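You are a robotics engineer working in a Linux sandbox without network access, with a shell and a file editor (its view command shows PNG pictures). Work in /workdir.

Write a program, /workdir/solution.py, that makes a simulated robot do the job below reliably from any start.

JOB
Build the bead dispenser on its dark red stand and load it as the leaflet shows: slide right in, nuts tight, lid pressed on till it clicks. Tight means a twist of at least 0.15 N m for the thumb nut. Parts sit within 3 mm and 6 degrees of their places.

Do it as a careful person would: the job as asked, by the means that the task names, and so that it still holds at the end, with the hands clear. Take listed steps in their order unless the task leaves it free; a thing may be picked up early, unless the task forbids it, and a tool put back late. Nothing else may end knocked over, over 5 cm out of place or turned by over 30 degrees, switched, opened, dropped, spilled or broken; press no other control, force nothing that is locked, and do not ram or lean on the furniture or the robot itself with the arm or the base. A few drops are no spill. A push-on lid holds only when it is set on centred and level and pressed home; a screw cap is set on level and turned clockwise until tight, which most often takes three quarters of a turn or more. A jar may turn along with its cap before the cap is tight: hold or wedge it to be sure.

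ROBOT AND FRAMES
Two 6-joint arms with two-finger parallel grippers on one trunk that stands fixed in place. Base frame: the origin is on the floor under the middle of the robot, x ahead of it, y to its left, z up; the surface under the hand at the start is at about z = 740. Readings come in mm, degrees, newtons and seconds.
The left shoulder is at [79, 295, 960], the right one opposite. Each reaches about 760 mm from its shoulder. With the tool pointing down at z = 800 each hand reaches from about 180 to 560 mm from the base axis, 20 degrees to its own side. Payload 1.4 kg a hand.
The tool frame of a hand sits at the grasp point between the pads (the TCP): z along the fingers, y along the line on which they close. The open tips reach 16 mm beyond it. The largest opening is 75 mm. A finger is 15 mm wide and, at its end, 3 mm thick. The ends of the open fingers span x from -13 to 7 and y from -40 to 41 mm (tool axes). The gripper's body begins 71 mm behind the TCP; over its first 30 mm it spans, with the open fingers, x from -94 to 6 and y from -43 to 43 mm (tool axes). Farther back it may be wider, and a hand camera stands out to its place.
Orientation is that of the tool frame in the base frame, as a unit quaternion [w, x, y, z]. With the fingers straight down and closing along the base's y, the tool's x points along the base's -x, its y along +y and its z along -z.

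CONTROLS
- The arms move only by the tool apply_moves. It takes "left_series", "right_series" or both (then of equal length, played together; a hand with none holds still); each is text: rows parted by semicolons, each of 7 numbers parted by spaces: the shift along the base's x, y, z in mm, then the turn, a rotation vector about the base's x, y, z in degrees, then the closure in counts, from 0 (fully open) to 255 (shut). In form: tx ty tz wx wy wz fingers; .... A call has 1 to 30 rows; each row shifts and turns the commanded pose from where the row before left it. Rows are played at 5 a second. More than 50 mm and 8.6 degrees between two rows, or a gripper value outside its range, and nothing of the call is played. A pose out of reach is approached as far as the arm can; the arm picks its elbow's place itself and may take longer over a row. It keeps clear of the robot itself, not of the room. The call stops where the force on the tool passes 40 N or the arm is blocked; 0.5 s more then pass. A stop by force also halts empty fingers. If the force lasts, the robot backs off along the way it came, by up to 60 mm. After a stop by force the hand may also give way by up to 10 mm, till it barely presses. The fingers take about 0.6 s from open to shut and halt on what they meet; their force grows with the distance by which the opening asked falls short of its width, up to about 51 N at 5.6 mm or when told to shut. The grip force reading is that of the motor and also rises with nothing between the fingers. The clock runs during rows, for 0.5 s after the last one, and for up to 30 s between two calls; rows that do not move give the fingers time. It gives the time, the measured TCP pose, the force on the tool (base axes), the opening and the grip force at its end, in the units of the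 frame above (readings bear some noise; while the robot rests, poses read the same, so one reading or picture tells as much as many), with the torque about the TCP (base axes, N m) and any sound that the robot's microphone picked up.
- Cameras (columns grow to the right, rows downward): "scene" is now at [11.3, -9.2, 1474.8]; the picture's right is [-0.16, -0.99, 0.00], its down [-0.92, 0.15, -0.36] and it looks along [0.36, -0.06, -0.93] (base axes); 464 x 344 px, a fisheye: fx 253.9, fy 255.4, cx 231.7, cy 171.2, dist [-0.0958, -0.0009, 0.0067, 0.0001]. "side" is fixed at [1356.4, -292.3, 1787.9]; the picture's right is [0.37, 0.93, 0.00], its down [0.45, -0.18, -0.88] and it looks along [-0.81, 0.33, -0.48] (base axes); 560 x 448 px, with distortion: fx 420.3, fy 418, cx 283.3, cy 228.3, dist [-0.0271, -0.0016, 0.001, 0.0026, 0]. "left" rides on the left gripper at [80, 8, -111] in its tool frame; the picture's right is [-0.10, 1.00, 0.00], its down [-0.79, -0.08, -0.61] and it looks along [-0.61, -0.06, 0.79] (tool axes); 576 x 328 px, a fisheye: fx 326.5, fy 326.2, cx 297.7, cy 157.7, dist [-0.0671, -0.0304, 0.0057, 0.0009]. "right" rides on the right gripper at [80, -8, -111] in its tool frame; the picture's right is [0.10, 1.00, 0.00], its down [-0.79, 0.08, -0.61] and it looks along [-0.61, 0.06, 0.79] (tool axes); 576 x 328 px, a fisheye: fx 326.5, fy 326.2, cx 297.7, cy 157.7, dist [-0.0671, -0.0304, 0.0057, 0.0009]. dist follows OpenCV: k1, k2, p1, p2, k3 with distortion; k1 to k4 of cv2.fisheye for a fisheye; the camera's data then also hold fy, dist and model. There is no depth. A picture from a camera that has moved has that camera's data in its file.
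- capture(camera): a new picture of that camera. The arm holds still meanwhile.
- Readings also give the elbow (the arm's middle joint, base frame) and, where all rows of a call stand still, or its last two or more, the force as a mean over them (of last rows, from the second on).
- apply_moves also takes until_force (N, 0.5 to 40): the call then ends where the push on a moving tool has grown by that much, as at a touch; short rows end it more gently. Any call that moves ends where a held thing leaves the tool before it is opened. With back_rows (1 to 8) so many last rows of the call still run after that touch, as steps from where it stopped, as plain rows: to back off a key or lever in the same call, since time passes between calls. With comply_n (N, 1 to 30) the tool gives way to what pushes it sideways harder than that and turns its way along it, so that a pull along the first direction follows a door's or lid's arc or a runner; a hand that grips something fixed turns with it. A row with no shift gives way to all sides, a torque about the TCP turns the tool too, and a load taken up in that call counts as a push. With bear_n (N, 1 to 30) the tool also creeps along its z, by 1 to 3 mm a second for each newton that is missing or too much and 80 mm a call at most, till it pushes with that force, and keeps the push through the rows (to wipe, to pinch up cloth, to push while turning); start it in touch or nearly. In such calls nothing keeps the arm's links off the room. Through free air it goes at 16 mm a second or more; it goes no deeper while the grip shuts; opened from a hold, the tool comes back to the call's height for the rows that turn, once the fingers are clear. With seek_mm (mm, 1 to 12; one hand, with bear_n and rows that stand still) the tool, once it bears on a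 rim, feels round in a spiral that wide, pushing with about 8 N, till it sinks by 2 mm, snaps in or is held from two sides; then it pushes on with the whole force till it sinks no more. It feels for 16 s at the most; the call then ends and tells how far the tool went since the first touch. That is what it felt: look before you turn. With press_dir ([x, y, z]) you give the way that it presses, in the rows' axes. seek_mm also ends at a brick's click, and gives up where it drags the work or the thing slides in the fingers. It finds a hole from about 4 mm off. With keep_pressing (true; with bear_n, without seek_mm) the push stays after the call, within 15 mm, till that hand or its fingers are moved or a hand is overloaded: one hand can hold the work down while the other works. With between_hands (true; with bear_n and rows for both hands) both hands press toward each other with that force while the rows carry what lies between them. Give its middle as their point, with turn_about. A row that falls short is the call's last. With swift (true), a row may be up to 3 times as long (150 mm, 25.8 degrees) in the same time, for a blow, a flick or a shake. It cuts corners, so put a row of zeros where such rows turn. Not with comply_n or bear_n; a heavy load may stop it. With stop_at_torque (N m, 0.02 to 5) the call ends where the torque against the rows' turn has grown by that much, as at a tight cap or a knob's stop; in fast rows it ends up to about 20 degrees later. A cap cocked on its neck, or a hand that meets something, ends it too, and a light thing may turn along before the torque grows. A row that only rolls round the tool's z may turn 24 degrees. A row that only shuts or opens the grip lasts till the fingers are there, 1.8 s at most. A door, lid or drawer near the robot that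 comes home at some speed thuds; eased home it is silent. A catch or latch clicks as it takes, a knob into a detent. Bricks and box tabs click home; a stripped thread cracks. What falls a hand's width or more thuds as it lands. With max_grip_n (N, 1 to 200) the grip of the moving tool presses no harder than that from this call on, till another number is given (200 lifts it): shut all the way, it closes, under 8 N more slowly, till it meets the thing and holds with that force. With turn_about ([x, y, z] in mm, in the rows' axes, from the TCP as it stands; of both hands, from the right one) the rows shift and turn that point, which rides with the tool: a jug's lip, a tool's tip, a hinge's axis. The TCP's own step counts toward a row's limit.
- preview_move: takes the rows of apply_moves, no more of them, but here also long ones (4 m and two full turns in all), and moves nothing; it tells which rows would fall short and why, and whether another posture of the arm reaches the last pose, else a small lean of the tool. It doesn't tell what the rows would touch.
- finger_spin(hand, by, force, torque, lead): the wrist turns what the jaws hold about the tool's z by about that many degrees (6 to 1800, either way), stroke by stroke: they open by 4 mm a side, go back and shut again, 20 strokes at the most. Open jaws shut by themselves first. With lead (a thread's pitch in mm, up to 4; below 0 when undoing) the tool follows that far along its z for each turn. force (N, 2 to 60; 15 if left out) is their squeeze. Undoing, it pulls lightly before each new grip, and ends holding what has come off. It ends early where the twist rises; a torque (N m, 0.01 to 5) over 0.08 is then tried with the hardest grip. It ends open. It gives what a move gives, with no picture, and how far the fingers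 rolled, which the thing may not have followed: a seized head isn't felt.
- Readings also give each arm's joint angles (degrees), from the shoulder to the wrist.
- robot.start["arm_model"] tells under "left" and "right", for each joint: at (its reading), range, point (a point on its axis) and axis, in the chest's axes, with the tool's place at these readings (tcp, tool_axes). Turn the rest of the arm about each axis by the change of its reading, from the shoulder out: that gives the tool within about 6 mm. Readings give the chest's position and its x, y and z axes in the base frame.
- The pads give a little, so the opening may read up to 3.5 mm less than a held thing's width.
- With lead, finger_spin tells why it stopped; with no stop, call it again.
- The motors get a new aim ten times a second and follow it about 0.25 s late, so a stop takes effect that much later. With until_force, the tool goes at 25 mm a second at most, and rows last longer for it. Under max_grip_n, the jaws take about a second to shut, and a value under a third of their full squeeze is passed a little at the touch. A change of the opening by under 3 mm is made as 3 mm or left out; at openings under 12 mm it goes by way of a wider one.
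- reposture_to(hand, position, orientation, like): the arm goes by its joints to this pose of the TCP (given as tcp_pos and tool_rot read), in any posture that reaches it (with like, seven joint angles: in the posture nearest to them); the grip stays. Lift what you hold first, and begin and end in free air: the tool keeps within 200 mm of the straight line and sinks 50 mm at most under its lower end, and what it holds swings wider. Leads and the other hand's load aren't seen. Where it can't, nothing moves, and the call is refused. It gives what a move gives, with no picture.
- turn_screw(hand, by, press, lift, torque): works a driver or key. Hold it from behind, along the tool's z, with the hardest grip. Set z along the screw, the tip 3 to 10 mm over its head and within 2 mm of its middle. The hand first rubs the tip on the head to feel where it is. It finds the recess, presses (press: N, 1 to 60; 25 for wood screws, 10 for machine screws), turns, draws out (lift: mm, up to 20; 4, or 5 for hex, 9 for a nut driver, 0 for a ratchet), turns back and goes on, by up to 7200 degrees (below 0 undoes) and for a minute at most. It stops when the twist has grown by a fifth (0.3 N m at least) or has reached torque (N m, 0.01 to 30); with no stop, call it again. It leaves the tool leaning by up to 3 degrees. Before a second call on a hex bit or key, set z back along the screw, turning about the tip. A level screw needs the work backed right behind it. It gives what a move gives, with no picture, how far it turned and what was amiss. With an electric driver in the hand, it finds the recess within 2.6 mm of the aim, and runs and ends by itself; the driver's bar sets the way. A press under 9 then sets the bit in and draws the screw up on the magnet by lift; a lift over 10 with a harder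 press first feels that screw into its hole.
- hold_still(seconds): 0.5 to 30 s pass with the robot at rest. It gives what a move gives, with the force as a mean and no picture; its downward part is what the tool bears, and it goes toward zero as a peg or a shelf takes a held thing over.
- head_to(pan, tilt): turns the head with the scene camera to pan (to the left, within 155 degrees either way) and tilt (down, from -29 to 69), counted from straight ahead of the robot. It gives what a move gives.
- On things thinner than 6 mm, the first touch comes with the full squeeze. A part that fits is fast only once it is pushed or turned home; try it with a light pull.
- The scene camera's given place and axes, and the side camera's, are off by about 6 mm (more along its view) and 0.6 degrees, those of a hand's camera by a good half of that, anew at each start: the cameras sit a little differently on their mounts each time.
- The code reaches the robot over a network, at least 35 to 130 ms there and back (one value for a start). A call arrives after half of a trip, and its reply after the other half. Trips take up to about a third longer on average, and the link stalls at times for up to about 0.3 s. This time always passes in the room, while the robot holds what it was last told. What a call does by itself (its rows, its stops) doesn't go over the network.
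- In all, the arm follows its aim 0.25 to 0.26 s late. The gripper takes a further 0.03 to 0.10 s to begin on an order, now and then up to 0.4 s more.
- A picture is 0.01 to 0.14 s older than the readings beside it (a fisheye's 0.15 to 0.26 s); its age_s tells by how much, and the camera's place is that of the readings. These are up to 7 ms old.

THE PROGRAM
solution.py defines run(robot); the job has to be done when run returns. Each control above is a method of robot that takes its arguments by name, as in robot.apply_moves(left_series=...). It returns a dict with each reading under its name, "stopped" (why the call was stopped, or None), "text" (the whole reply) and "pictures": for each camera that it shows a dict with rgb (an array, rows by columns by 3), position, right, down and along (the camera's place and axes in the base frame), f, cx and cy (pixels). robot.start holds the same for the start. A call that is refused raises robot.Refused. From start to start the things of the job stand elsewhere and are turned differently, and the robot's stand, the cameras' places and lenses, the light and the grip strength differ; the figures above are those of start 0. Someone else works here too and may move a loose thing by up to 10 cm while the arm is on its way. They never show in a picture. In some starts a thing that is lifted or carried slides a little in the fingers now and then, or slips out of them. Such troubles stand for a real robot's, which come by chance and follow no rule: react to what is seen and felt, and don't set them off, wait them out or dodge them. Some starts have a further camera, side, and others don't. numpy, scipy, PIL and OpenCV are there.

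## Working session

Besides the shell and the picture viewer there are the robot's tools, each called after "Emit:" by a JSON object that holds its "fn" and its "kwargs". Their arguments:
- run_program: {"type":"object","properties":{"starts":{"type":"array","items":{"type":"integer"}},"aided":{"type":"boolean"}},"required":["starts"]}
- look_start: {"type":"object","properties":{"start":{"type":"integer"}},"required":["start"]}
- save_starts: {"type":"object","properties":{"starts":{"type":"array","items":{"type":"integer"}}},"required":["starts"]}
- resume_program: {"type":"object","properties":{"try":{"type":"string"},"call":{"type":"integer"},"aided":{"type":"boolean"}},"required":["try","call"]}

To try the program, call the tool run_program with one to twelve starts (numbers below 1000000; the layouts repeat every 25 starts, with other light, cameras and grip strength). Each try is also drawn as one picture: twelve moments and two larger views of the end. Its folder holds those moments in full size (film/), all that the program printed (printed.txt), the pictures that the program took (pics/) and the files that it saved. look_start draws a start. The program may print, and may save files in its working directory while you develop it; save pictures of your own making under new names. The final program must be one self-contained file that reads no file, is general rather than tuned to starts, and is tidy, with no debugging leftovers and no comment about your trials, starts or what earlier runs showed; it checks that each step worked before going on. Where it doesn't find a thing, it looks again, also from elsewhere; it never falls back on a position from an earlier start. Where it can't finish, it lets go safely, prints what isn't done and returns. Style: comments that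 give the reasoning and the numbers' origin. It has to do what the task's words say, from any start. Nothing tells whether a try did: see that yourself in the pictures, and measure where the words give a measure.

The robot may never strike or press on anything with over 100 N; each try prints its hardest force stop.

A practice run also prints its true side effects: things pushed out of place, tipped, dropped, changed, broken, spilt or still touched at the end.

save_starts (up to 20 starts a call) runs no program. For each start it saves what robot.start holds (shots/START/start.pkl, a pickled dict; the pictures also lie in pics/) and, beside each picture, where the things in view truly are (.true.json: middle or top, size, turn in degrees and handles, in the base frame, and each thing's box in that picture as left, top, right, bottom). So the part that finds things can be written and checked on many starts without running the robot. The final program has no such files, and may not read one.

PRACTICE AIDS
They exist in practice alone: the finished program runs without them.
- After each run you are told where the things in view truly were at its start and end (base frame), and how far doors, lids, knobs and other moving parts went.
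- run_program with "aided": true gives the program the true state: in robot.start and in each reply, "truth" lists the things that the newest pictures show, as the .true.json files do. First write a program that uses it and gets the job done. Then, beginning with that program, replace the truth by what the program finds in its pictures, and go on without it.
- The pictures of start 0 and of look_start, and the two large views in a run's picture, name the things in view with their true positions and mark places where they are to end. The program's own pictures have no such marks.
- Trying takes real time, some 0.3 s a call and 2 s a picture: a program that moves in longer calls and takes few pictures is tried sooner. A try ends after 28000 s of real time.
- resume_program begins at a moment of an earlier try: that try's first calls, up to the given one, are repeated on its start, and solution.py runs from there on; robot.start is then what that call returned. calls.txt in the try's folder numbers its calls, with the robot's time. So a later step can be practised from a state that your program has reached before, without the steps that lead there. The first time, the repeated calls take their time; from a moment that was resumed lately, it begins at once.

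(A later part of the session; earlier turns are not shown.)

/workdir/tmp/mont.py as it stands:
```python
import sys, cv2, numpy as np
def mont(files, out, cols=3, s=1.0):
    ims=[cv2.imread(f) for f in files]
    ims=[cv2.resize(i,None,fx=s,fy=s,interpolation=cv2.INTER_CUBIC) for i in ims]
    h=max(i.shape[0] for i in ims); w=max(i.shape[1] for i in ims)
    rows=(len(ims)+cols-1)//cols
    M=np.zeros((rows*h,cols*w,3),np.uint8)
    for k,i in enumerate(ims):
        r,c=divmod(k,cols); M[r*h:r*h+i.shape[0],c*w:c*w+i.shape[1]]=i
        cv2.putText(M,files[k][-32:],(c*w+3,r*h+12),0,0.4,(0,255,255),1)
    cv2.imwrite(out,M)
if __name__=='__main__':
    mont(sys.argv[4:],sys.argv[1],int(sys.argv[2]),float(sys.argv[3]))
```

View /workdir/tmp/m.png

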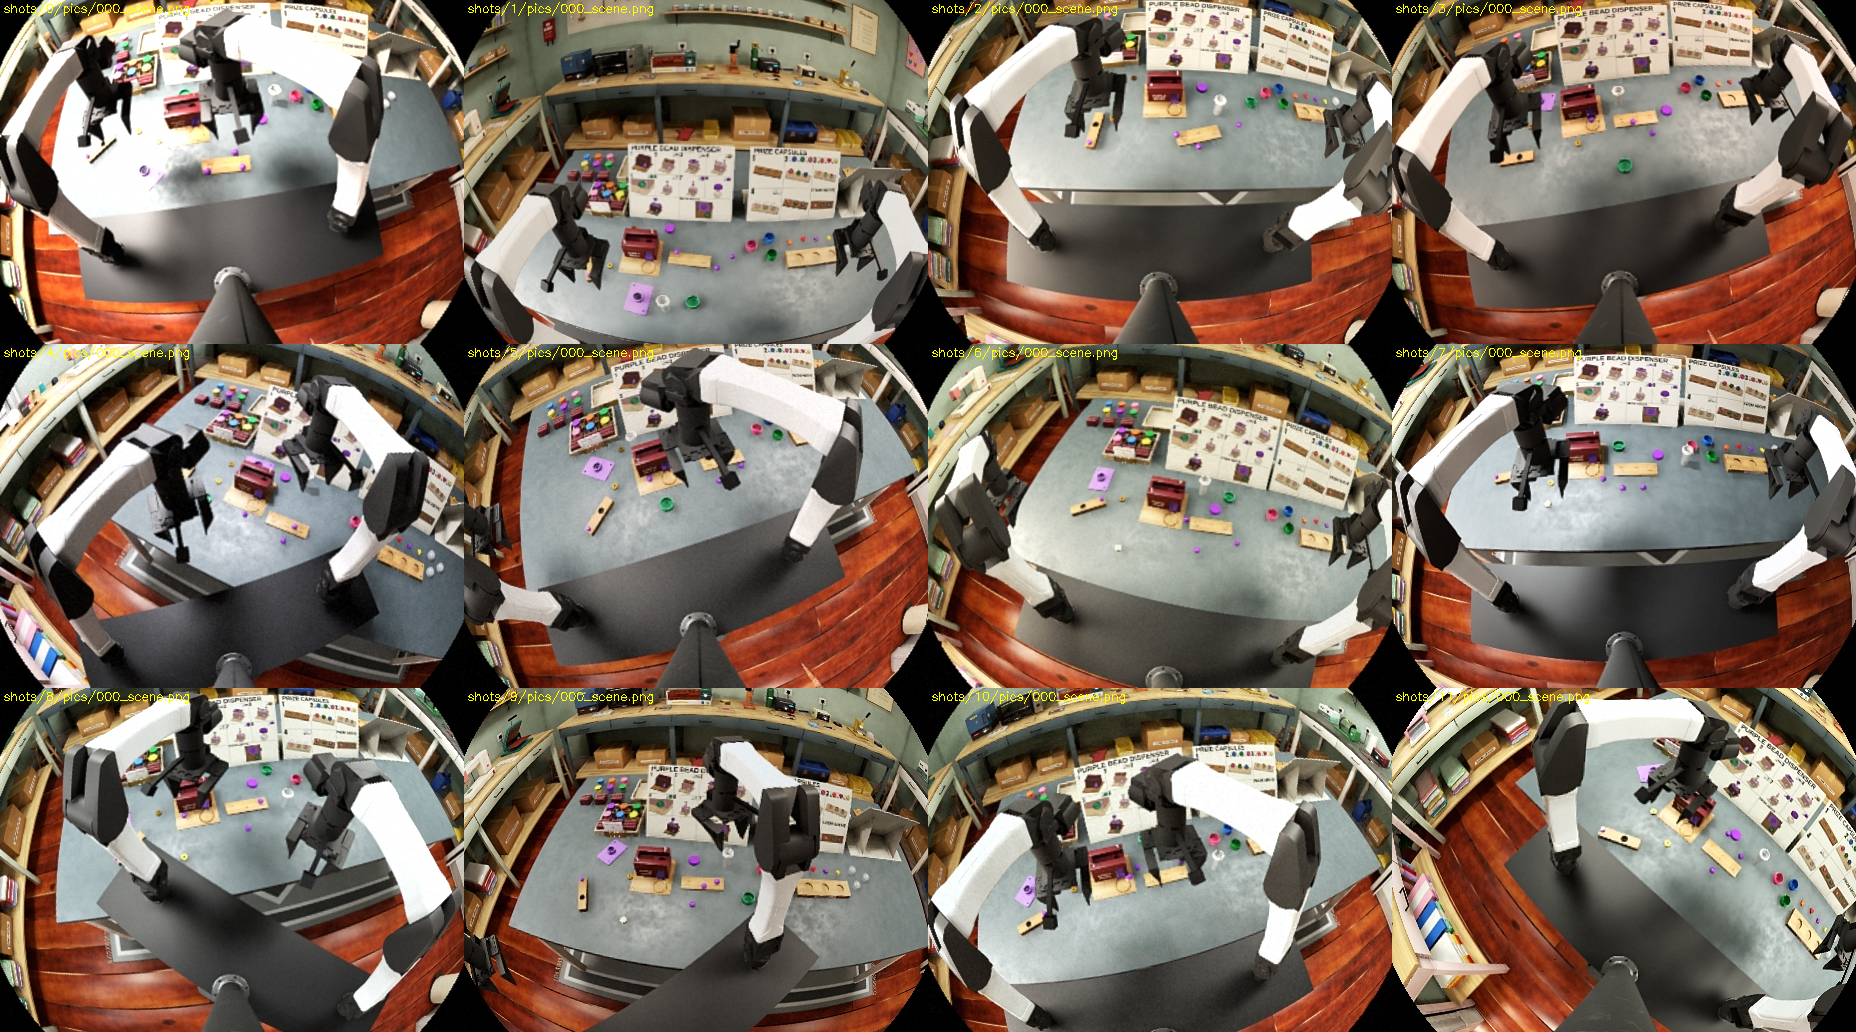

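```bash
cd /workdir; python3 - <<'E'
import pickle, numpy as np
from scipy.spatial.transform import Rotation as Rot
np.set_printoptions(precision=3,suppress=True,linewidth=150)
def zero(m):
    # bring the model to all-zero readings
    P=np.array(m['point'],float);A=np.array(m['axis'],float);t=np.array(m['tcp'],float);X=np.array(m['tool_axes'],float).T
    at=np.array(m['at'])
    for i in range(7):
        if i==2: continue
        R=Rot.from_rotvec(A[i]/np.linalg.norm(A[i])*np.radians(-at[i])).as_matrix()
        for j in range(i+1,7):
            P[j]=P[i]+R@(P[j]-P[i]);A[j]=R@A[j]
        t=P[i]+R@(t-P[i]);X=R@X
    return P,A,t,X
for s in (0,1,5):
    d=pickle.load(open(f'shots/{s}/start.pkl','rb'))
    for h in('left','right'):
        P,A,t,X=zero(d['arm_model'][h]);print(s,h);print(np.c_[P,A]);print(t,X.T.ravel())
for s in range(20):
    d=pickle.load(open(f'shots/{s}/start.pkl','rb'))
    print(s,d['chest position'],d['head pan, tilt'],d['left_tcp_pos'],d['right_tcp_pos'],list(d['pictures']), [ (c,p['f'],p['rgb'].shape) for c,p in d['pictures'].items()][:2])
E
```

```text
0 left
[[ 60.    300.    -40.9     0.      0.     -1.   ]
 [ 79.985 299.935   0.     -0.      1.      0.   ]
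 [ 79.985 299.935   0.      0.      0.      0.   ]
 [ 80.009 299.939 264.04   -0.      1.     -0.   ]
 [ 20.045 299.937 509.052  -0.      1.     -0.   ]
 [-19.445 299.976 583.032  -1.     -0.      0.   ]
 [ 20.077 264.649 583.067  -0.      1.      0.   ]]
[ 64.094 133.652 583.021] [ 1. -0. -0.  0. -0.  1.  0. -1. -0.]
0 right
[[  60.    -300.     -40.9      0.       0.       1.   ]
 [  80.012 -299.963    0.      -0.       1.       0.   ]
 [  80.012 -299.963    0.       0.       0.       0.   ]
 [  80.037 -299.989  264.041   -0.       1.      -0.   ]
 [  20.089 -299.992  509.055   -0.       1.       0.   ]
 [ -19.367 -300.062  583.06     1.       0.       0.   ]
 [  20.145 -264.76   583.      -0.       1.      -0.   ]]
[  64.08  -133.8    583.017] [ 1.  0.  0.  0. -0. -1. -0.  1. -0.]
1 left
[[ 60.    300.    -40.9     0.      0.     -1.   ]
 [ 80.016 299.982   0.      0.      1.      0.   ]
 [ 80.016 299.982   0.      0.      0.      0.   ]
 [ 80.012 300.015 264.03    0.      1.     -0.   ]
 [ 20.01  299.958 509.004   0.      1.     -0.   ]
 [-19.518 300.004 583.004  -1.      0.     -0.   ]
 [ 20.009 264.707 583.029  -0.      1.     -0.   ]]
[ 63.997 133.702 582.996] [ 1.  0. -0.  0.  0.  1.  0. -1.  0.]
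1 right
[[  60.    -300.     -40.9      0.       0.       1.   ]
 [  80.028 -299.935   -0.       0.       1.       0.   ]
 [  80.028 -299.935   -0.       0.       0.       0.   ]
 [  80.01  -299.992  264.023    0.       1.       0.   ]
 [  20.044 -299.964  508.984    0.       1.      -0.   ]
 [ -19.484 -300.035  583.008    1.      -0.      -0.   ]
 [  20.033 -264.755  583.012    0.       1.      -0.   ]]
[  63.971 -133.763  582.917] [ 1. -0. -0. -0. -0. -1.  0.  1. -0.]
5 left
[[ 60.    300.    -40.9     0.      0.     -1.   ]
 [ 79.997 300.032   0.      0.      1.      0.   ]
 [ 79.997 300.032   0.      0.      0.      0.   ]
 [ 79.995 299.94  264.014   0.      1.      0.   ]
 [ 19.981 299.975 508.96    0.      1.     -0.   ]
 [-19.603 300.013 583.005  -1.      0.     -0.   ]
 [ 19.889 264.76  583.058  -0.      1.      0.   ]]
[ 63.882 133.687 583.012] [ 1. -0.  0. -0. -0.  1.  0. -1. -0.]
5 right
[[  60.    -300.     -40.9      0.       0.       1.   ]
 [  80.038 -299.99     0.       0.       1.       0.   ]
 [  80.038 -299.99     0.       0.       0.       0.   ]
 [  79.98  -299.939  263.987    0.       1.      -0.   ]
 [  19.997 -299.914  508.984    0.       1.       0.   ]
 [ -19.541 -299.983  582.965    1.      -0.      -0.   ]
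 [  20.007 -264.661  582.953   -0.       1.      -0.   ]]
[  63.944 -133.671  582.918] [ 1. -0. -0. -0. -0. -1. -0.  1. -0.]
0 [0.1, 0.1, 959.9] [-9.1, 68.8] [325.0, 223.6, 999.1] [270.6, -40.3, 999.9] ['scene', 'right', 'left', 'side'] [('scene', 253.9, (344, 464, 3)), ('right', 326.5, (328, 576, 3))]
1 [-0.2, 0.1, 959.9] [2.2, 38.1] [268.1, 289.5, 999.3] [302.4, -387.6, 997.6] ['scene', 'right', 'left', 'side'] [('scene', 253.9, (344, 464, 3)), ('right', 326.5, (328, 576, 3))]
2 [0.1, 0.1, 960.0] [0.8, 68.8] [305.7, 132.6, 999.5] [247.8, -477.9, 998.9] ['scene', 'right', 'left', 'side'] [('scene', 253.9, (344, 464, 3)), ('right', 326.5, (328, 576, 3))]
3 [0.0, 0.2, 960.0] [-12.2, 68.8] [296.4, 156.5, 999.3] [271.7, -444.9, 998.3] ['scene', 'right', 'left', 'side'] [('scene', 253.9, (344, 464, 3)), ('right', 326.5, (328, 576, 3))]
4 [-0.2, -0.1, 959.9] [-18.0, 59.6] [273.9, 12.3, 999.6] [290.6, -326.5, 1027.8] ['scene', 'right', 'left', 'side'] [('scene', 253.9, (344, 464, 3)), ('right', 326.5, (328, 576, 3))]
5 [-0.0, 0.1, 960.0] [-18.2, 68.8] [258.6, 460.4, 996.9] [250.9, -106.6, 1023.8] ['scene', 'right', 'left', 'side'] [('scene', 253.9, (344, 464, 3)), ('right', 326.5, (328, 576, 3))]
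6 [-0.2, 0.0, 959.9] [13.2, 56.9] [219.5, 505.6, 999.8] [291.0, -410.6, 996.8] ['scene', 'right', 'left', 'side'] [('scene', 253.9, (344, 464, 3)), ('right', 326.5, (328, 576, 3))]
7 [-0.1, 0.0, 960.1] [-1.2, 64.7] [288.9, 166.7, 999.6] [284.3, -424.8, 997.0] ['scene', 'right', 'left', 'side'] [('scene', 253.9, (344, 464, 3)), ('right', 326.5, (328, 576, 3))]
8 [0.0, 0.1, 960.1] [32.5, 65.6] [264.0, 326.7, 999.3] [272.6, 7.0, 999.1] ['scene', 'right', 'left', 'side'] [('scene', 253.9, (344, 464, 3)), ('right', 326.5, (328, 576, 3))]
9 [0.2, -0.0, 960.0] [-39.8, 50.2] [307.5, 300.9, 1024.2] [304.3, -417.2, 1024.3] ['scene', 'right', 'left', 'side'] [('scene', 253.9, (344, 464, 3)), ('right', 326.5, (328, 576, 3))]
10 [-0.0, 0.0, 959.7] [-15.0, 54.6] [310.5, 121.1, 999.6] [312.2, -122.9, 999.7] ['scene', 'right', 'left', 'side'] [('scene', 253.9, (344, 464, 3)), ('right', 326.5, (328, 576, 3))]
11 [0.1, 0.1, 960.1] [43.4, 68.8] [287.4, 169.5, 999.8] [290.5, -414.7, 997.3] ['scene', 'right', 'left', 'side'] [('scene', 253.9, (344, 464, 3)), ('right', 326.5, (328, 576, 3))]
12 [-0.1, -0.1, 959.8] [30.3, 54.3] [282.6, 179.6, 999.0] [289.0, -415.3, 997.9] ['scene', 'right', 'left', 'side'] [('scene', 253.9, (344, 464, 3)), ('right', 326.5, (328, 576, 3))]
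13 [-0.0, 0.1, 960.0] [4.2, 64.1] [317.4, 331.9, 999.4] [305.8, -380.0, 998.4] ['scene', 'right', 'left', 'side'] [('scene', 253.9, (344, 464, 3)), ('right', 326.5, (328, 576, 3))]
14 [-0.0, -0.1, 960.2] [-11.7, 68.1] [309.5, 128.4, 999.4] [260.7, -464.2, 998.7] ['scene', 'right', 'left', 'side'] [('scene', 253.9, (344, 464, 3)), ('right', 326.5, (328, 576, 3))]
15 [-0.1, -0.0, 959.8] [32.9, 48.5] [287.0, 170.6, 999.5] [258.7, -89.6, 999.3] ['scene', 'right', 'left', 'side'] [('scene', 253.9, (344, 464, 3)), ('right', 326.5, (328, 576, 3))]
16 [-0.2, -0.0, 959.8] [29.3, 68.8] [270.2, 447.8, 999.3] [291.7, -162.9, 999.5] ['scene', 'right', 'left', 'side'] [('scene', 253.9, (344, 464, 3)), ('right', 326.5, (328, 576, 3))]
17 [-0.2, -0.2, 959.9] [-11.9, 55.5] [307.8, 300.8, 998.9] [255.2, -301.1, 999.2] ['scene', 'right', 'left', 'side'] [('scene', 253.9, (344, 464, 3)), ('right', 326.5, (328, 576, 3))]
18 [-0.1, -0.0, 960.1] [-4.7, 68.8] [321.6, 227.7, 999.5] [295.9, -402.7, 996.6] ['scene', 'right', 'left', 'side'] [('scene', 253.9, (344, 464, 3)), ('right', 326.5, (328, 576, 3))]
19 [0.0, -0.1, 960.1] [-13.4, 45.1] [332.4, 216.3, 999.5] [283.1, -426.2, 998.4] ['scene', 'right', 'left', 'side'] [('scene', 253.9, (344, 464, 3)), ('right', 326.5, (328, 576, 3))]
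```

```bash
cd /workdir; mkdir -p dev; cat > dev/lib0.py <<'E'
import numpy as np, cv2, time, pickle
from scipy.spatial.transform import Rotation as Rot
np.set_printoptions(precision=2,suppress=True,linewidth=170)
def quat2R(q): return Rot.from_quat([q[1],q[2],q[3],q[0]]).as_matrix()
def R2quat(R):
    q=Rot.from_matrix(R).as_quat(); return [q[3],q[0],q[1],q[2]]
def rv(v): return Rot.from_rotvec(np.radians(v)).as_matrix()
def rz(a): return rv([0,0,a])
def logR(R): return np.degrees(Rot.from_matrix(R).as_rotvec())
def unit(v): v=np.asarray(v,float); return v/np.linalg.norm(v)
DOWN=np.diag([-1.,1,-1])
class Cam:
    def __init__(s,p):
        s.p=p; s.rgb=p.get('rgb'); s.pos=np.array(p['position'],float)
        R=np.array([p['right'],p['down'],p['along']],float).T
        u,_,v=np.linalg.svd(R); s.R=u@v
        s.fx=p['f'];s.fy=p.get('fy',p['f']);s.cx=p['cx'];s.cy=p['cy'];s.k=np.array(p['dist'],float);s.model=p['model']
    def project(s,P):
        c=(np.asarray(P,float)-s.pos)@s.R
        if s.model=='fisheye':
            r=np.hypot(c[...,0],c[...,1]);t=np.arctan2(r,c[...,2]);t2=t*t;k=s.k
            d=t*(1+t2*(k[0]+t2*(k[1]+t2*(k[2]+t2*k[3]))))/np.maximum(r,1e-9)
            x,y=c[...,0]*d,c[...,1]*d
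        else:
            a,b=c[...,0]/c[...,2],c[...,1]/c[...,2];r2=a*a+b*b;k=s.k
            g=1+r2*(k[0]+r2*(k[1]+r2*k[4]))
            x=a*g+2*k[2]*a*b+k[3]*(r2+2*a*a);y=b*g+k[2]*(r2+2*b*b)+2*k[3]*a*b
        return np.stack([s.fx*x+s.cx,s.fy*y+s.cy],-1)
    def ray(s,uv):
        uv=np.asarray(uv,float);x=(uv[...,0]-s.cx)/s.fx;y=(uv[...,1]-s.cy)/s.fy;k=s.k
        if s.model=='fisheye':
            d=np.hypot(x,y);t=d.copy()
            for _ in range(12):
                t2=t*t;t=d/(1+t2*(k[0]+t2*(k[1]+t2*(k[2]+t2*k[3]))))
            q=np.sin(t)/np.maximum(d,1e-9);c=np.stack([x*q,y*q,np.cos(t)],-1)
        else:
            a,b=x.copy(),y.copy()
            for _ in range(10):
                r2=a*a+b*b;g=1+r2*(k[0]+r2*(k[1]+r2*k[4]))
                a,b=(x-2*k[2]*a*b-k[3]*(r2+2*a*a))/g,(y-k[2]*(r2+2*b*b)-2*k[3]*a*b)/g
            c=np.stack([a,b,np.ones_like(a)],-1);c/=np.linalg.norm(c,axis=-1,keepdims=True)
        return c@s.R.T
    def on_z(s,uv,z):
        d=s.ray(uv);return s.pos+d*((z-s.pos[2])/d[...,2])[...,None]
SIDE={'left':1,'right':-1}
LO=np.array([-148,-88,2,-88,2,-118.]);HI=np.array([173,118,175,88,178,118.])
def ik(hand,p,R):
    sg=SIDE[hand];C=np.asarray(p,float)-166.3*R[:,2]-44*R[:,0]-[60,300*sg,960]
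    a=np.arctan2(C[1],C[0]);er=np.array([np.cos(a),np.sin(a),0]);n=np.array([-np.sin(a),np.cos(a),0]);ez=np.array([0,0,1.])
    z=R[:,2];phi=np.arctan2(z@er,z[2])%(2*np.pi);dl=np.arcsin(np.clip(z@n,-1,1))
    w=np.array([np.hypot(C[0],C[1])-20-74*np.sin(phi),C[2]-74*np.cos(phi)]);D=np.hypot(*w);L1,L2=264,252.24
    c=(D*D-L1*L1-L2*L2)/(2*L1*L2)
    if abs(c)>1: return None
    e=np.arccos(c);q2=np.arctan2(w[0],w[1])-np.arctan2(L2*np.sin(e),L1+L2*np.cos(e));q3=e+np.arctan2(60,245)
    x0=er*np.cos(phi)-ez*np.sin(phi);y0=np.cross(z,x0)
    roll=np.arctan2(R[:,0]@y0,R[:,0]@x0)
    return np.degrees([-sg*a,q2,q3,phi-q2-q3,np.pi/2+sg*dl,-roll])*[1,1,1,1,1,sg]
def margin(hand,p,R):
    q=ik(hand,p,R)
    return -99 if q is None else min((q-LO).min(),(HI-q).min())
class Arm:
    def __init__(s,robot,hand):
        s.r=robot;s.h=hand;s.last=robot.start;s.grip=0
        s.cp,s.cR=s.pose()
    def pose(s): return np.array(s.last[s.h+'_tcp_pos']),quat2R(s.last[s.h+'_tool_rot'])
    def rows(s,rows,**kw):
        txt='; '.join(' '.join(f'{v:.3f}' for v in r[:6])+f' {int(r[6])}' for r in rows)
        s.last=s.r.apply_moves(**{s.h+'_series':txt},**kw);return s.last
    def goto(s,p,R,step=40,grip=None,still=0,**kw):
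        if grip is not None:s.grip=grip
        p0,R0=s.pose();d=np.asarray(p,float)-p0;w=logR(R@R0.T)
        n=max(1,int(np.ceil(max(np.linalg.norm(d)/step,np.linalg.norm(w)/8))))
        return s.rows([[*(d/n),*(w/n),s.grip]]*n+[[0]*6+[s.grip]]*still,**kw)
E
cat > tmp/t.py <<'E'
import sys; sys.path.insert(0,'/workdir/dev')
from lib0 import *
for s in (0,1,5):
    d=pickle.load(open(f'/workdir/shots/{s}/start.pkl','rb'))
    for h in('left','right'):
        print(ik(h,d[h+'_tcp_pos'],quat2R(d[h+'_tool_rot'])),d[h+'_joint angles'])
d=pickle.load(open(f'/workdir/shots/1/start.pkl','rb'));c=Cam(d['pictures']['scene'])
print(c.on_z(np.array([[165,217],[266,221],[175,268],[160,250]]),740))
E
python3 tmp/t.py
```

```text
[13.73 10.03 89.29 80.46 89.58 13.27] [13.7, 10.0, 0.0, 89.2, 80.5, 89.6, 13.3]
[45.44 20.31 76.   83.2  89.68 45.21] [45.5, 20.3, 0.0, 76.0, 83.3, 89.7, 45.3]
[  2.2   -4.22 104.28  79.94  89.66   1.97] [2.2, -4.3, 0.0, 104.3, 79.9, 89.7, 2.0]
[-16.76   6.12  94.18  79.79  90.5  -16.53] [-16.7, 6.2, 0.0, 94.1, 79.8, 90.5, -16.5]
[-33.26   4.01  96.63  79.21  90.45 -32.92] [-33.3, 3.9, 0.0, 96.7, 79.2, 90.5, -32.9]
[39.33  7.57 86.52 85.7  89.73 39.22] [39.3, 7.6, 0.0, 86.5, 85.7, 89.7, 39.1]
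[[ 715.32  307.53  740.  ]
 [ 714.86 -110.42  740.  ]
 [ 474.13  220.5   740.  ]
 [ 546.49  292.13  740.  ]]
```

```bash
cd /workdir; cat > dev/e1.py <<'E'
def show(a,tag=''):
    r=a.last;h=a.h
    print(tag,'t',r['clock'],r[h+'_tcp_pos'],logR(a.pose()[1]@DOWN.T),r[h+'_joint angles'],r[h+'_force'],r['stopped'],list(r.get('pictures',{})))
def run(robot):
    L=Arm(robot,'left')
    R=rv([0,-50,0])@DOWN
    r=L.goto([450,280,1020],R);show(L);print(r['text']);print(r.keys())
    r=L.rows([[0]*7]);show(L,'still')
    for y,yaw in ((240,0),(120,-15),(10,-25)):
        for z,x in((1010,660),(910,630)):
            p=[x,y,z];RR=rz(yaw)@R
            print(p,ik('left',p,RR))
            L.goto(p,RR);show(L)
            r=robot.capture(camera='left')
    print(r['text'])
    L.goto([450,200,1020],R);show(L)
    for p,yaw in(([480,200,930],0),([420,200,900],0)):
        L.goto(p,rz(yaw)@rv([0,-10,0])@DOWN);show(L);robot.capture(camera='left')
E
cat dev/lib0.py dev/e1.py > solution.py
```

```text
(no output)
```

Emit:
{"fn": "run_program", "kwargs": {"starts": [1], "aided": true}}

```text
start 1: the program ran to its end; ended at 18 s after 19 calls; force stops 0; side effects: none; picture: runs/003_start1/film.png
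truly, at the start (base frame, mm): dispenser slide middle [447.0, 426.0, 759.0], turned -155.0 degrees; dispenser cover middle [350.0, 213.0, 750.0], turned 173.0 degrees; dispenser tube middle [323.0, 119.0, 781.0], turned 13.0 degrees; catch cup middle [350.0, 33.0, 749.0], turned -7.0 degrees; gumball bead middle [546.0, 98.0, 762.0], turned -117.0 degrees; gumball bead middle [489.0, -46.0, 750.0], turned 75.0 degrees; gumball bead middle [538.0, -101.0, 750.0], turned -156.0 degrees; thumb nut middle [464.0, 340.0, 747.0], turned -29.0 degrees; dispenser lid middle [665.0, 137.0, 746.0], turned 61.0 degrees; capsule cup middle [535.0, -248.0, 754.0], turned -90.0 degrees; puffy flower charm middle [595.0, -335.0, 746.0], turned -60.0 degrees; puffy heart charm middle [605.0, -400.0, 746.0], turned -85.0 degrees; puffy butterfly charm middle [601.0, -460.0, 746.0], turned -78.0 degrees; capsule cup middle [615.0, -250.0, 754.0], turned -90.0 degrees; capsule cup middle [580.0, -175.0, 754.0], turned -90.0 degrees; bead rest middle [521.0, 51.0, 747.0], turned -96.0 degrees
truly, at the end (base frame, mm): dispenser slide middle [447.0, 426.0, 759.0], turned -155.0 degrees; dispenser cover middle [350.0, 213.0, 750.0], turned 173.0 degrees; dispenser tube middle [323.0, 119.0, 781.0], turned 13.0 degrees; catch cup middle [350.0, 33.0, 749.0], turned -7.0 degrees; gumball bead middle [546.0, 98.0, 762.0], turned -117.0 degrees; gumball bead middle [489.0, -46.0, 750.0], turned 75.0 degrees; gumball bead middle [538.0, -101.0, 750.0], turned -156.0 degrees; thumb nut middle [464.0, 340.0, 747.0], turned -29.0 degrees; dispenser lid middle [665.0, 137.0, 746.0], turned 61.0 degrees; bead rest middle [521.0, 51.0, 747.0], turned -96.0 degrees; capsule cup middle [535.0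, -248.0, 754.0], turned -90.0 degrees; puffy flower charm middle [595.0, -335.0, 746.0], turned -60.0 degrees; puffy heart charm middle [605.0, -400.0, 746.0], turned -85.0 degrees; puffy butterfly charm middle [601.0, -460.0, 746.0], turned -78.0 degrees; dispenser leaflet middle [811.0, 103.0, 873.0], turned -91.0 degrees; capsule cup middle [615.0, -250.0, 754.0], turned -90.0 degrees
 angles: [4.1, -8.4, 0.0, 114.5, 24.2, 93.1, 2.8]
left_elbow: [42.1, 301.1, 1221.0]
right_tcp_pos: [302.4, -387.6, 997.6]
right_tool_rot: [-0.003, 0.002, 1.0, -0.004]
right_force: [0.7, -0.1, 0.3]
right_ft_torque: [0.01, -0.01, -0.03]
right_opening: 75.0
right_grip_force: 0.1
right_joint angles: [-16.7, 6.2, 0.0, 94.2, 79.8, 90.5, -16.5]
right_elbow: [105.9, -314.0, 1221.7]
left joints allow a turn about the tool's z of: [120.0, -120.0]
chest position: [-0.2, 0.1, 959.9]
chest axes: [[1.0, 0.0, 0.0], [0.0, 1.0, 0.0], [0.0, 0.0, 1.0]]
head pan, tilt: [2.2, 38.1]
dict_keys(['stopped', 'text', 'clock', 'left_tcp_pos', 'left_tool_rot', 'left_force', 'left_ft_torque', 'left_opening', 'left_grip_force', 'left_joint angles', 'left_elbow', 'right_tcp_pos', 'right_tool_rot', 'right_force', 'right_ft_torque', 'right_opening', 'right_grip_force', 'right_joint angles', 'right_elbow', "left joints allow a turn about the tool's z of", 'chest position', 'chest axes', 'head pan, tilt', 'truth', 'pictures'])
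still t 2.8 [447.3, 279.1, 1021.5] [ -0.24 -49.69   0.  ] [4.1, -8.4, 0.0, 114.6, 24.2, 93.0, 2.8] [-0.7, -0.3, 0.7] None []
[660, 240, 1010] [ 6.83 42.91 50.56 36.72 95.23  4.4 ]
 t 4.8 [662.1, 241.4, 1010.8] [  0.   -50.57  -0.12] [6.7, 42.8, 0.0, 50.9, 35.8, 95.1, 4.1] [-9.6, 1.5, -3.1] None []
[630, 240, 910] [ 7.26 36.49 84.29  9.44 95.56  4.68]
 t 6.2 [628.9, 239.7, 904.1] [  0.35 -49.18   0.12] [7.4, 37.2, 0.0, 84.0, 9.9, 95.8, 4.7] [5.6, 0.2, 0.0] None []
[660, 120, 1010] [17.02 53.26 31.95 44.81 91.55  1.3 ]
 t 8.0 [662.3, 119.7, 1011.5] [ -6.65 -50.21 -13.53] [17.0, 53.7, 0.0, 31.0, 44.7, 91.7, 1.6] [-5.1, 2.7, -2.0] None []
[630, 120, 910] [18.03 41.99 75.07 12.98 92.32  1.95]
 t 9.3 [627.8, 121.1, 910.4] [ -6.52 -49.31 -14.34] [17.9, 41.7, 0.0, 75.2, 13.6, 92.0, 1.6] [8.2, -2.1, -0.8] None []
[660, 10, 1010] None
 t 11.0 [651.5, 37.1, 983.2] [ -9.89 -49.43 -21.08] [24.2, 64.6, 0.0, 16.3, 49.0, 91.3, 1.1] [-1.6, 0.8, 0.1] None []
[630, 10, 910] [27.33 53.52 54.5  22.   91.78  1.5 ]
 t 12.3 [630.9, 8.5, 914.4] [-10.98 -49.51 -23.62] [27.4, 53.6, 0.0, 53.5, 22.6, 91.7, 1.3] [7.0, -3.4, 0.1] None []
taken
 t 14.7 [450.6, 197.2, 1020.5] [ -0.12 -50.31  -0.47] [19.3, -4.1, 0.0, 111.0, 24.4, 104.4, 12.3] [2.2, -1.8, 1.0] None []
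 t 16.5 [481.2, 204.5, 929.9] [  0.57 -10.33   0.57] [12.6, 37.5, 0.0, 65.2, 67.4, 92.8, 12.9] [-6.1, 1.3, -2.0] None []
 t 17.7 [419.4, 200.8, 898.0] [ 0.23 -9.18 -0.11] [14.8, 25.1, 0.0, 91.6, 54.4, 92.5, 14.5] [4.8, -0.9, -0.6] None []
```

```bash
cd /workdir; ls runs/003_start1 runs/003_start1/*/; cat runs/003_start1/calls.txt | cut -c1-200 | head -8; python3 tmp/mont.py tmp/m.png 2 1.5 $(ls runs/003_start1/pics/*left.png | tail -8 | head -6)
```

```text
runs/003_start1:
calls.txt
film
film.png
pics
printed.txt
solution.py

runs/003_start1/film/:
00_0s.png
01_0s.png
02_6s.png
03_6s.png
04_6s.png
05_12s.png
06_12s.png
07_18s.png
08_18s.png
09_18s.png
10_18s.png
11_18s.png

runs/003_start1/pics/:
000_left.json
000_left.png
000_right.json
000_right.png
000_scene.json
000_scene.png
000_side.json
000_side.png
004_left.json
004_left.png
007_left.json
007_left.png
009_left.json
009_left.png
011_left.json
011_left.png
013_left.json
013_left.png
016_left.json
016_left.png
019_left.json
019_left.png
022_left.json
022_left.png
1 2.0 s apply_moves
2 2.8 s apply_moves
3 4.8 s apply_moves
4 5.0 s capture
5 6.2 s apply_moves
6 6.3 s capture
7 8.0 s apply_moves
8 8.1 s capture
```

View /workdir/tmp/m.png

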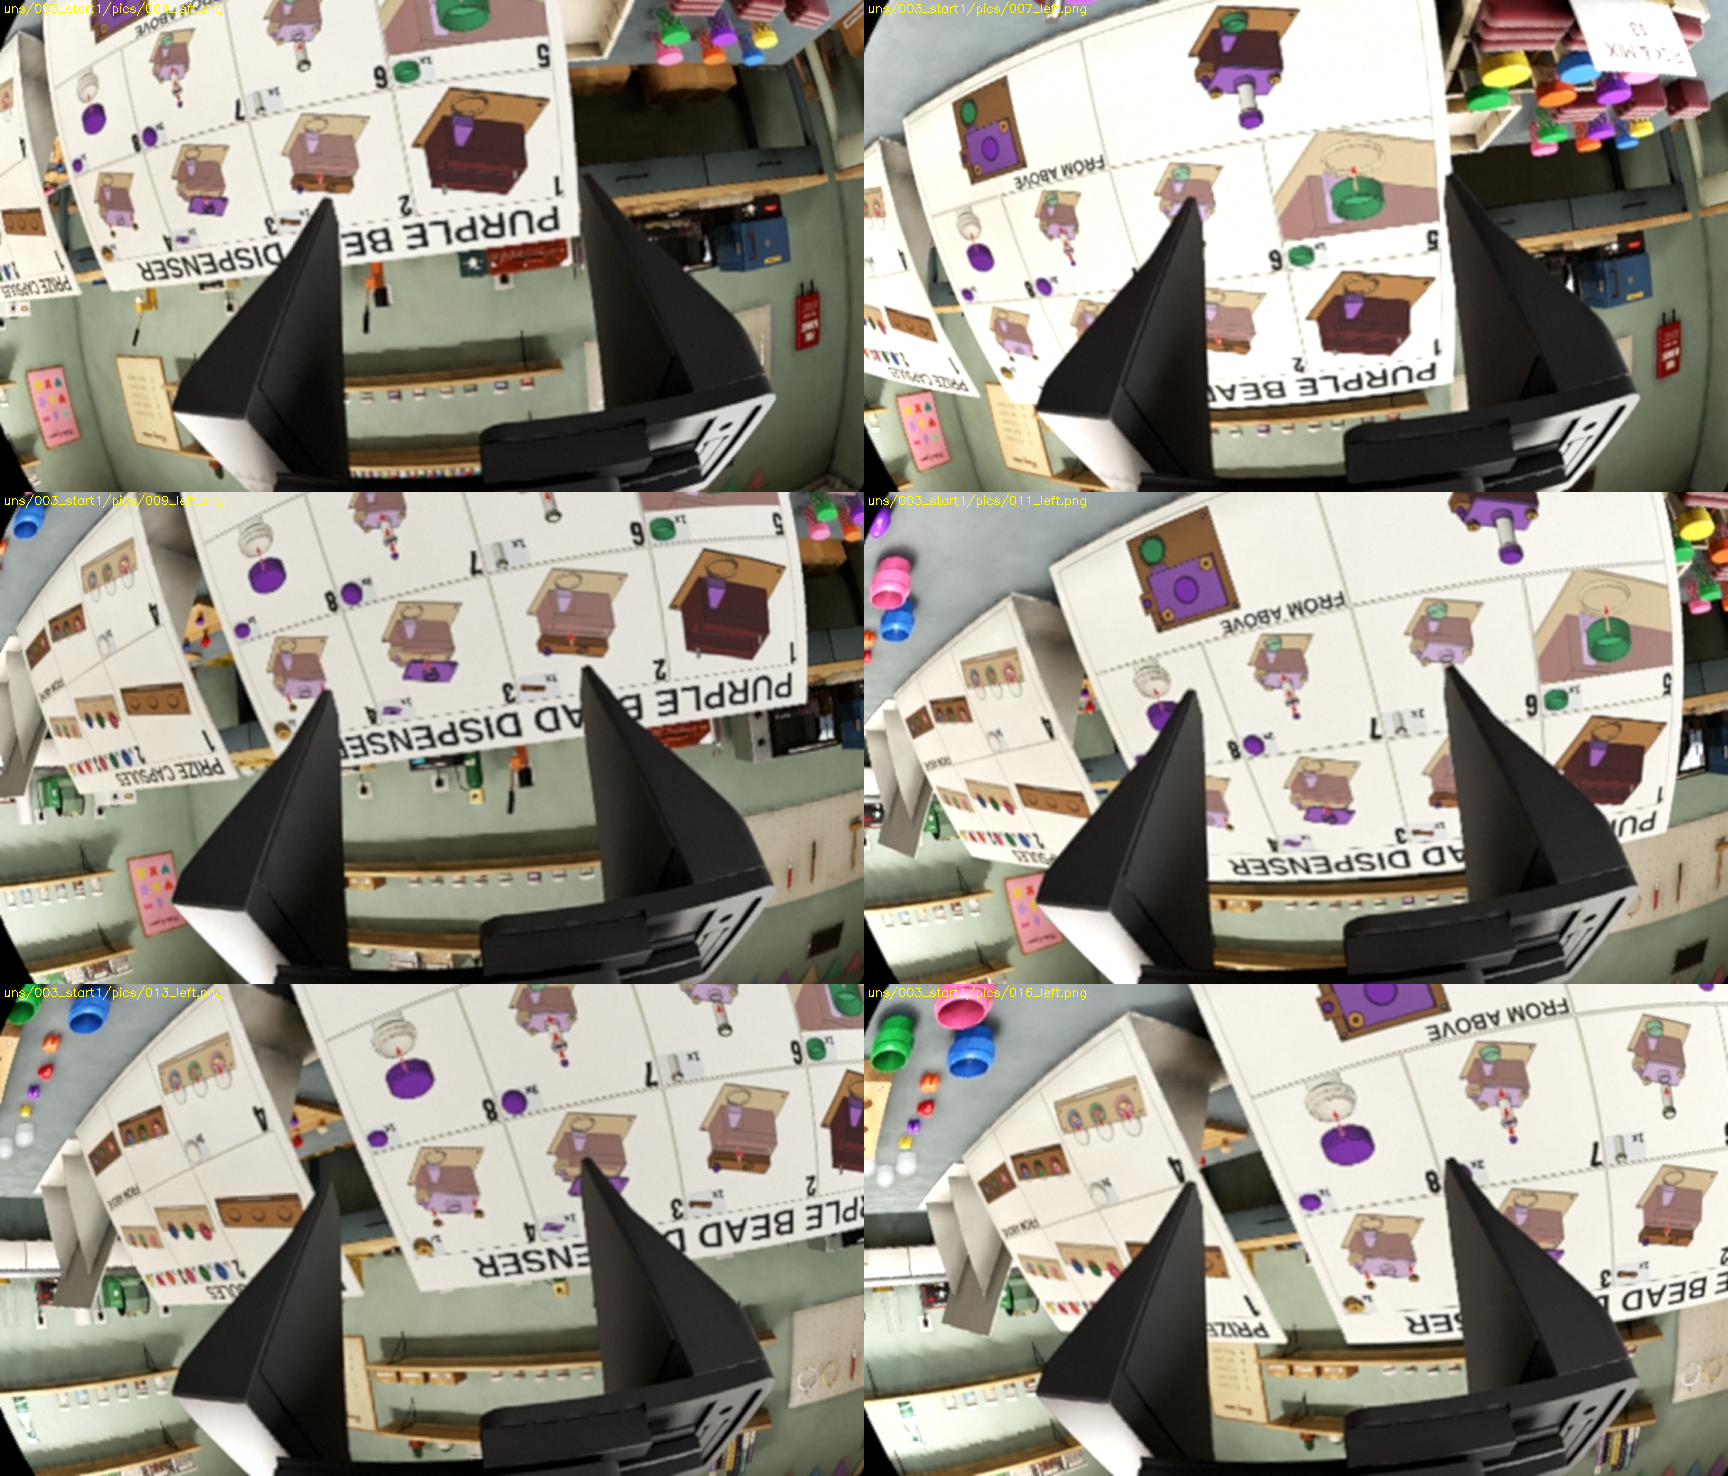

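```bash
cd /workdir; cat > dev/e1.py <<'E'
def show(a,tag=''):
    r=a.last;h=a.h
    print(tag,'t',r['clock'],r[h+'_tcp_pos'],logR(a.pose()[1]@DOWN.T),r[h+'_joint angles'],r[h+'_force'],r['stopped'],list(r.get('pictures',{})))
def run(robot):
    L=Arm(robot,'left')
    R=rv([0,-45,0])@DOWN
    r=L.goto([450,280,1020],R)
    for y,yaw in ((250,0),(150,-10),(60,-20),(-20,-25)):
        for z,x in ((980,690),(900,690),(840,680)):
            p=np.array([x,y,z]);RR=rz(yaw)@R
            while margin('left',p,RR)<2: p[0]-=10
            L.goto(p,RR,still=1);show(L)
            r=robot.capture(camera='left')
    L.goto([600,100,950],R)
    L.goto([450,200,1020],R);show(L)
    for p,yaw,pit in(([480,220,900],0,10),([500,220,870],0,0),([440,220,830],0,15),([500,240,870],-60,0),([500,200,870],60,0),([470,420,800],0,0),([340,213,800],0,0),([330,119,860],-20,0),([360,33,800],-30,0),([470,340,790],0,0)):
        RR=rz(yaw)@rv([0,-pit,0])@DOWN
        q=L.pose()[0];q[2]=900;L.goto(q,L.pose()[1]);L.goto([p[0],p[1],900],RR)
        L.goto(p,RR,still=1);show(L);robot.capture(camera='left')
E
cat dev/lib0.py dev/e1.py > solution.py
```

```text
(no output)
```

Emit:
{"fn": "run_program", "kwargs": {"starts": [1], "aided": true}}

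```text
start 1: the program ran to its end; ended at 69 s after 67 calls; force stops 0; side effects: none; picture: runs/004_start1/film.png
truly, at the start (base frame, mm): dispenser slide middle [447.0, 426.0, 759.0], turned -155.0 degrees; dispenser cover middle [350.0, 213.0, 750.0], turned 173.0 degrees; dispenser tube middle [323.0, 119.0, 781.0], turned 13.0 degrees; catch cup middle [350.0, 33.0, 749.0], turned -7.0 degrees; gumball bead middle [546.0, 98.0, 762.0], turned -117.0 degrees; gumball bead middle [489.0, -46.0, 750.0], turned 75.0 degrees; gumball bead middle [538.0, -101.0, 750.0], turned -156.0 degrees; thumb nut middle [464.0, 340.0, 747.0], turned -29.0 degrees; dispenser lid middle [665.0, 137.0, 746.0], turned 61.0 degrees; capsule cup middle [535.0, -248.0, 754.0], turned -90.0 degrees; puffy flower charm middle [595.0, -335.0, 746.0], turned -60.0 degrees; puffy heart charm middle [605.0, -400.0, 746.0], turned -85.0 degrees; puffy butterfly charm middle [601.0, -460.0, 746.0], turned -78.0 degrees; capsule cup middle [615.0, -250.0, 754.0], turned -90.0 degrees; capsule cup middle [580.0, -175.0, 754.0], turned -90.0 degrees; bead rest middle [521.0, 51.0, 747.0], turned -96.0 degrees
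truly, at the end (base frame, mm): dispenser slide middle [447.0, 426.0, 759.0], turned -155.0 degrees; dispenser cover middle [350.0, 213.0, 750.0], turned 173.0 degrees; dispenser tube middle [323.0, 119.0, 781.0], turned 13.0 degrees; catch cup middle [350.0, 33.0, 749.0], turned -7.0 degrees; gumball bead middle [546.0, 98.0, 762.0], turned -117.0 degrees; gumball bead middle [489.0, -46.0, 750.0], turned 75.0 degrees; gumball bead middle [538.0, -101.0, 750.0], turned -156.0 degrees; thumb nut middle [464.0, 340.0, 747.0], turned -29.0 degrees; thumb nut middle [652.0, 282.0, 747.0], turned 95.0 degrees; dispenser lid middle [665.0, 137.0, 746.0], turned 61.0 degrees; bead rest middle [521.0, 51.0, 747.0], turned -96.0 degrees; finished sample tray middle [804.0, 440.0, 782.0], turned 90.0 degrees; capsule cup middle [535.0, -248.0, 754.0], turned -90.0 degrees; puffy flower charm middle [595.0, -335.0, 746.0], turned -60.0 degrees; puffy heart charm middle [605.0, -400.0, 746.0], turned -85.0 degrees; puffy butterfly charm middle [601.0, -460.0, 746.0], turned -78.0 degrees
None []
 t 6.8 [681.5, 249.1, 841.6] [ -0.24 -44.77   0.24] [5.4, 56.9, 0.0, 60.9, 17.5, 93.6, 4.1] [-5.3, 0.4, 0.6] None []
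 t 8.8 [661.9, 148.6, 978.6] [ -4.   -45.45  -9.19] [14.8, 55.4, 0.0, 32.6, 46.5, 93.5, 3.7] [0.8, 0.1, 0.1] None []
 t 10.4 [687.2, 152.3, 901.7] [ -3.53 -44.37  -9.3 ] [13.8, 64.2, 0.0, 32.9, 38.6, 93.0, 2.7] [-8.0, 1.8, -0.5] None []
 t 11.8 [681.3, 150.8, 836.4] [ -3.88 -44.62  -9.54] [14.0, 62.1, 0.0, 51.9, 21.4, 92.8, 2.8] [6.1, -1.8, -1.2] None []
 t 13.8 [632.3, 55.0, 983.4] [ -8.4  -45.3  -19.04] [23.6, 56.7, 0.0, 29.2, 48.3, 92.2, 2.5] [-6.7, 2.4, -1.8] None []
 t 15.3 [656.2, 61.9, 898.9] [ -7.44 -43.78 -18.76] [22.1, 62.9, 0.0, 35.9, 37.1, 91.8, 1.6] [-8.3, 2.8, -0.9] None []
 t 16.7 [682.3, 60.2, 838.2] [ -8.04 -45.05 -19.04] [21.2, 74.4, 0.0, 27.9, 32.3, 90.8, 0.8] [8.6, -3.1, -2.5] None []
 t 18.7 [591.4, -20.8, 978.9] [ -9.96 -44.34 -23.83] [32.1, 57.1, 0.0, 29.1, 48.9, 94.8, 4.8] [-2.3, 1.0, -1.7] None []
 t 20.3 [627.7, -17.3, 901.3] [ -9.59 -44.18 -23.33] [29.9, 67.1, 0.0, 27.5, 40.5, 93.9, 3.7] [1.6, -1.0, 2.0] None []
 t 21.7 [640.3, -22.0, 841.8] [ -9.72 -44.09 -23.82] [29.6, 74.0, 0.0, 27.4, 33.9, 93.4, 3.2] [0.6, -0.6, 0.9] None []
 t 25.3 [451.3, 199.2, 1023.2] [  0.   -45.18   0.82] [18.4, -0.5, 0.0, 104.0, 33.0, 103.2, 14.0] [4.1, -2.3, 0.4] None []
 t 29.4 [480.9, 220.3, 899.9] [ 0.   -9.98 -0.11] [10.4, 37.0, 0.0, 72.7, 60.4, 91.7, 10.1] [-4.5, 1.2, -1.2] None []
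 t 32.4 [497.9, 219.5, 866.6] [0.11 0.69 0.  ] [9.5, 56.2, 0.0, 47.6, 76.9, 90.0, 9.5] [8.0, -1.1, 0.9] None []
 t 35.8 [441.4, 218.0, 833.0] [ -0.34 -15.17  -0.11] [12.0, 28.4, 0.0, 102.8, 33.9, 92.7, 11.6] [0.5, 0.8, 1.2] None []
 t 40.3 [498.4, 240.9, 869.5] [ -0.12   0.36 -59.9 ] [11.9, 49.4, 0.0, 59.4, 71.5, 89.9, -48.0] [-6.6, 1.8, 0.1] None []
 t 46.3 [500.1, 200.9, 870.6] [-0.24  0.12 60.16] [7.4, 47.6, 0.0, 62.3, 70.0, 89.8, 67.6] [4.8, -0.9, 0.9] None []
 t 51.2 [468.6, 419.5, 803.7] [ 0.11 -0.11  0.34] [-14.8, 51.9, 0.0, 70.0, 57.9, 90.0, -14.5] [0.0, 0.3, 1.3] None []
 t 56.1 [340.8, 213.4, 800.5] [ 0.11 -0.34  0.11] [15.0, 26.2, 0.0, 115.7, 37.8, 90.2, 15.1] [-0.1, 0.1, 1.7] None []
 t 59.9 [328.6, 119.7, 861.3] [  0.12  -0.23 -19.92] [32.3, 25.3, 0.0, 101.0, 53.5, 90.2, 12.4] [0.6, 0.2, 2.6] None []
 t 63.6 [359.7, 33.0, 801.7] [  0.12   0.   -30.13] [40.6, 46.8, 0.0, 79.9, 53.3, 90.1, 10.5] [-0.5, 0.5, 1.3] None []
 t 68.8 [471.7, 341.9, 790.2] [-0.11  0.34 -0.34] [-5.3, 51.1, 0.0, 74.9, 54.4, 89.9, -5.6] [-0.8, -1.1, 3.9] None []
```

```bash
cd /workdir; cat > tmp/t.py <<'E'
import sys,glob,json; sys.path.insert(0,'/workdir/dev')
from lib0 import *
fs=sorted(glob.glob('/workdir/runs/004_start1/pics/*left.png'))[1:]
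ims=[cv2.rotate(cv2.imread(f),cv2.ROTATE_180)[90:] for f in fs[:12]]
ims=[cv2.resize(i,None,fx=1.6,fy=1.6,interpolation=cv2.INTER_CUBIC) for i in ims]
cv2.imwrite('/workdir/tmp/m.png',np.vstack([np.hstack([ims[k],ims[k+3]]) for k in range(3)]))
cv2.imwrite('/workdir/tmp/m2.png',np.vstack([np.hstack([ims[k+6],ims[k+9]]) for k in range(3)]))
ims=[cv2.resize(cv2.rotate(cv2.imread(f),cv2.ROTATE_180),None,fx=1.6,fy=1.6,interpolation=cv2.INTER_CUBIC) for f in fs[12:]]
cv2.imwrite('/workdir/tmp/m3.png',np.vstack([np.hstack(ims[k:k+2]) for k in (0,2,4)]))
cv2.imwrite('/workdir/tmp/m4.png',np.vstack([np.hstack(ims[k:k+2]) for k in (6,8)]))
print(fs)
E
python3 tmp/t.py
```

```text
['/workdir/runs/004_start1/pics/003_left.png', '/workdir/runs/004_start1/pics/006_left.png', '/workdir/runs/004_start1/pics/008_left.png', '/workdir/runs/004_start1/pics/010_left.png', '/workdir/runs/004_start1/pics/013_left.png', '/workdir/runs/004_start1/pics/015_left.png', '/workdir/runs/004_start1/pics/017_left.png', '/workdir/runs/004_start1/pics/019_left.png', '/workdir/runs/004_start1/pics/022_left.png', '/workdir/runs/004_start1/pics/024_left.png', '/workdir/runs/004_start1/pics/026_left.png', '/workdir/runs/004_start1/pics/029_left.png', '/workdir/runs/004_start1/pics/036_left.png', '/workdir/runs/004_start1/pics/041_left.png', '/workdir/runs/004_start1/pics/045_left.png', '/workdir/runs/004_start1/pics/050_left.png', '/workdir/runs/004_start1/pics/055_left.png', '/workdir/runs/004_start1/pics/060_left.png', '/workdir/runs/004_start1/pics/064_left.png', '/workdir/runs/004_start1/pics/069_left.png', '/workdir/runs/004_start1/pics/074_left.png', '/workdir/runs/004_start1/pics/079_left.png']
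```

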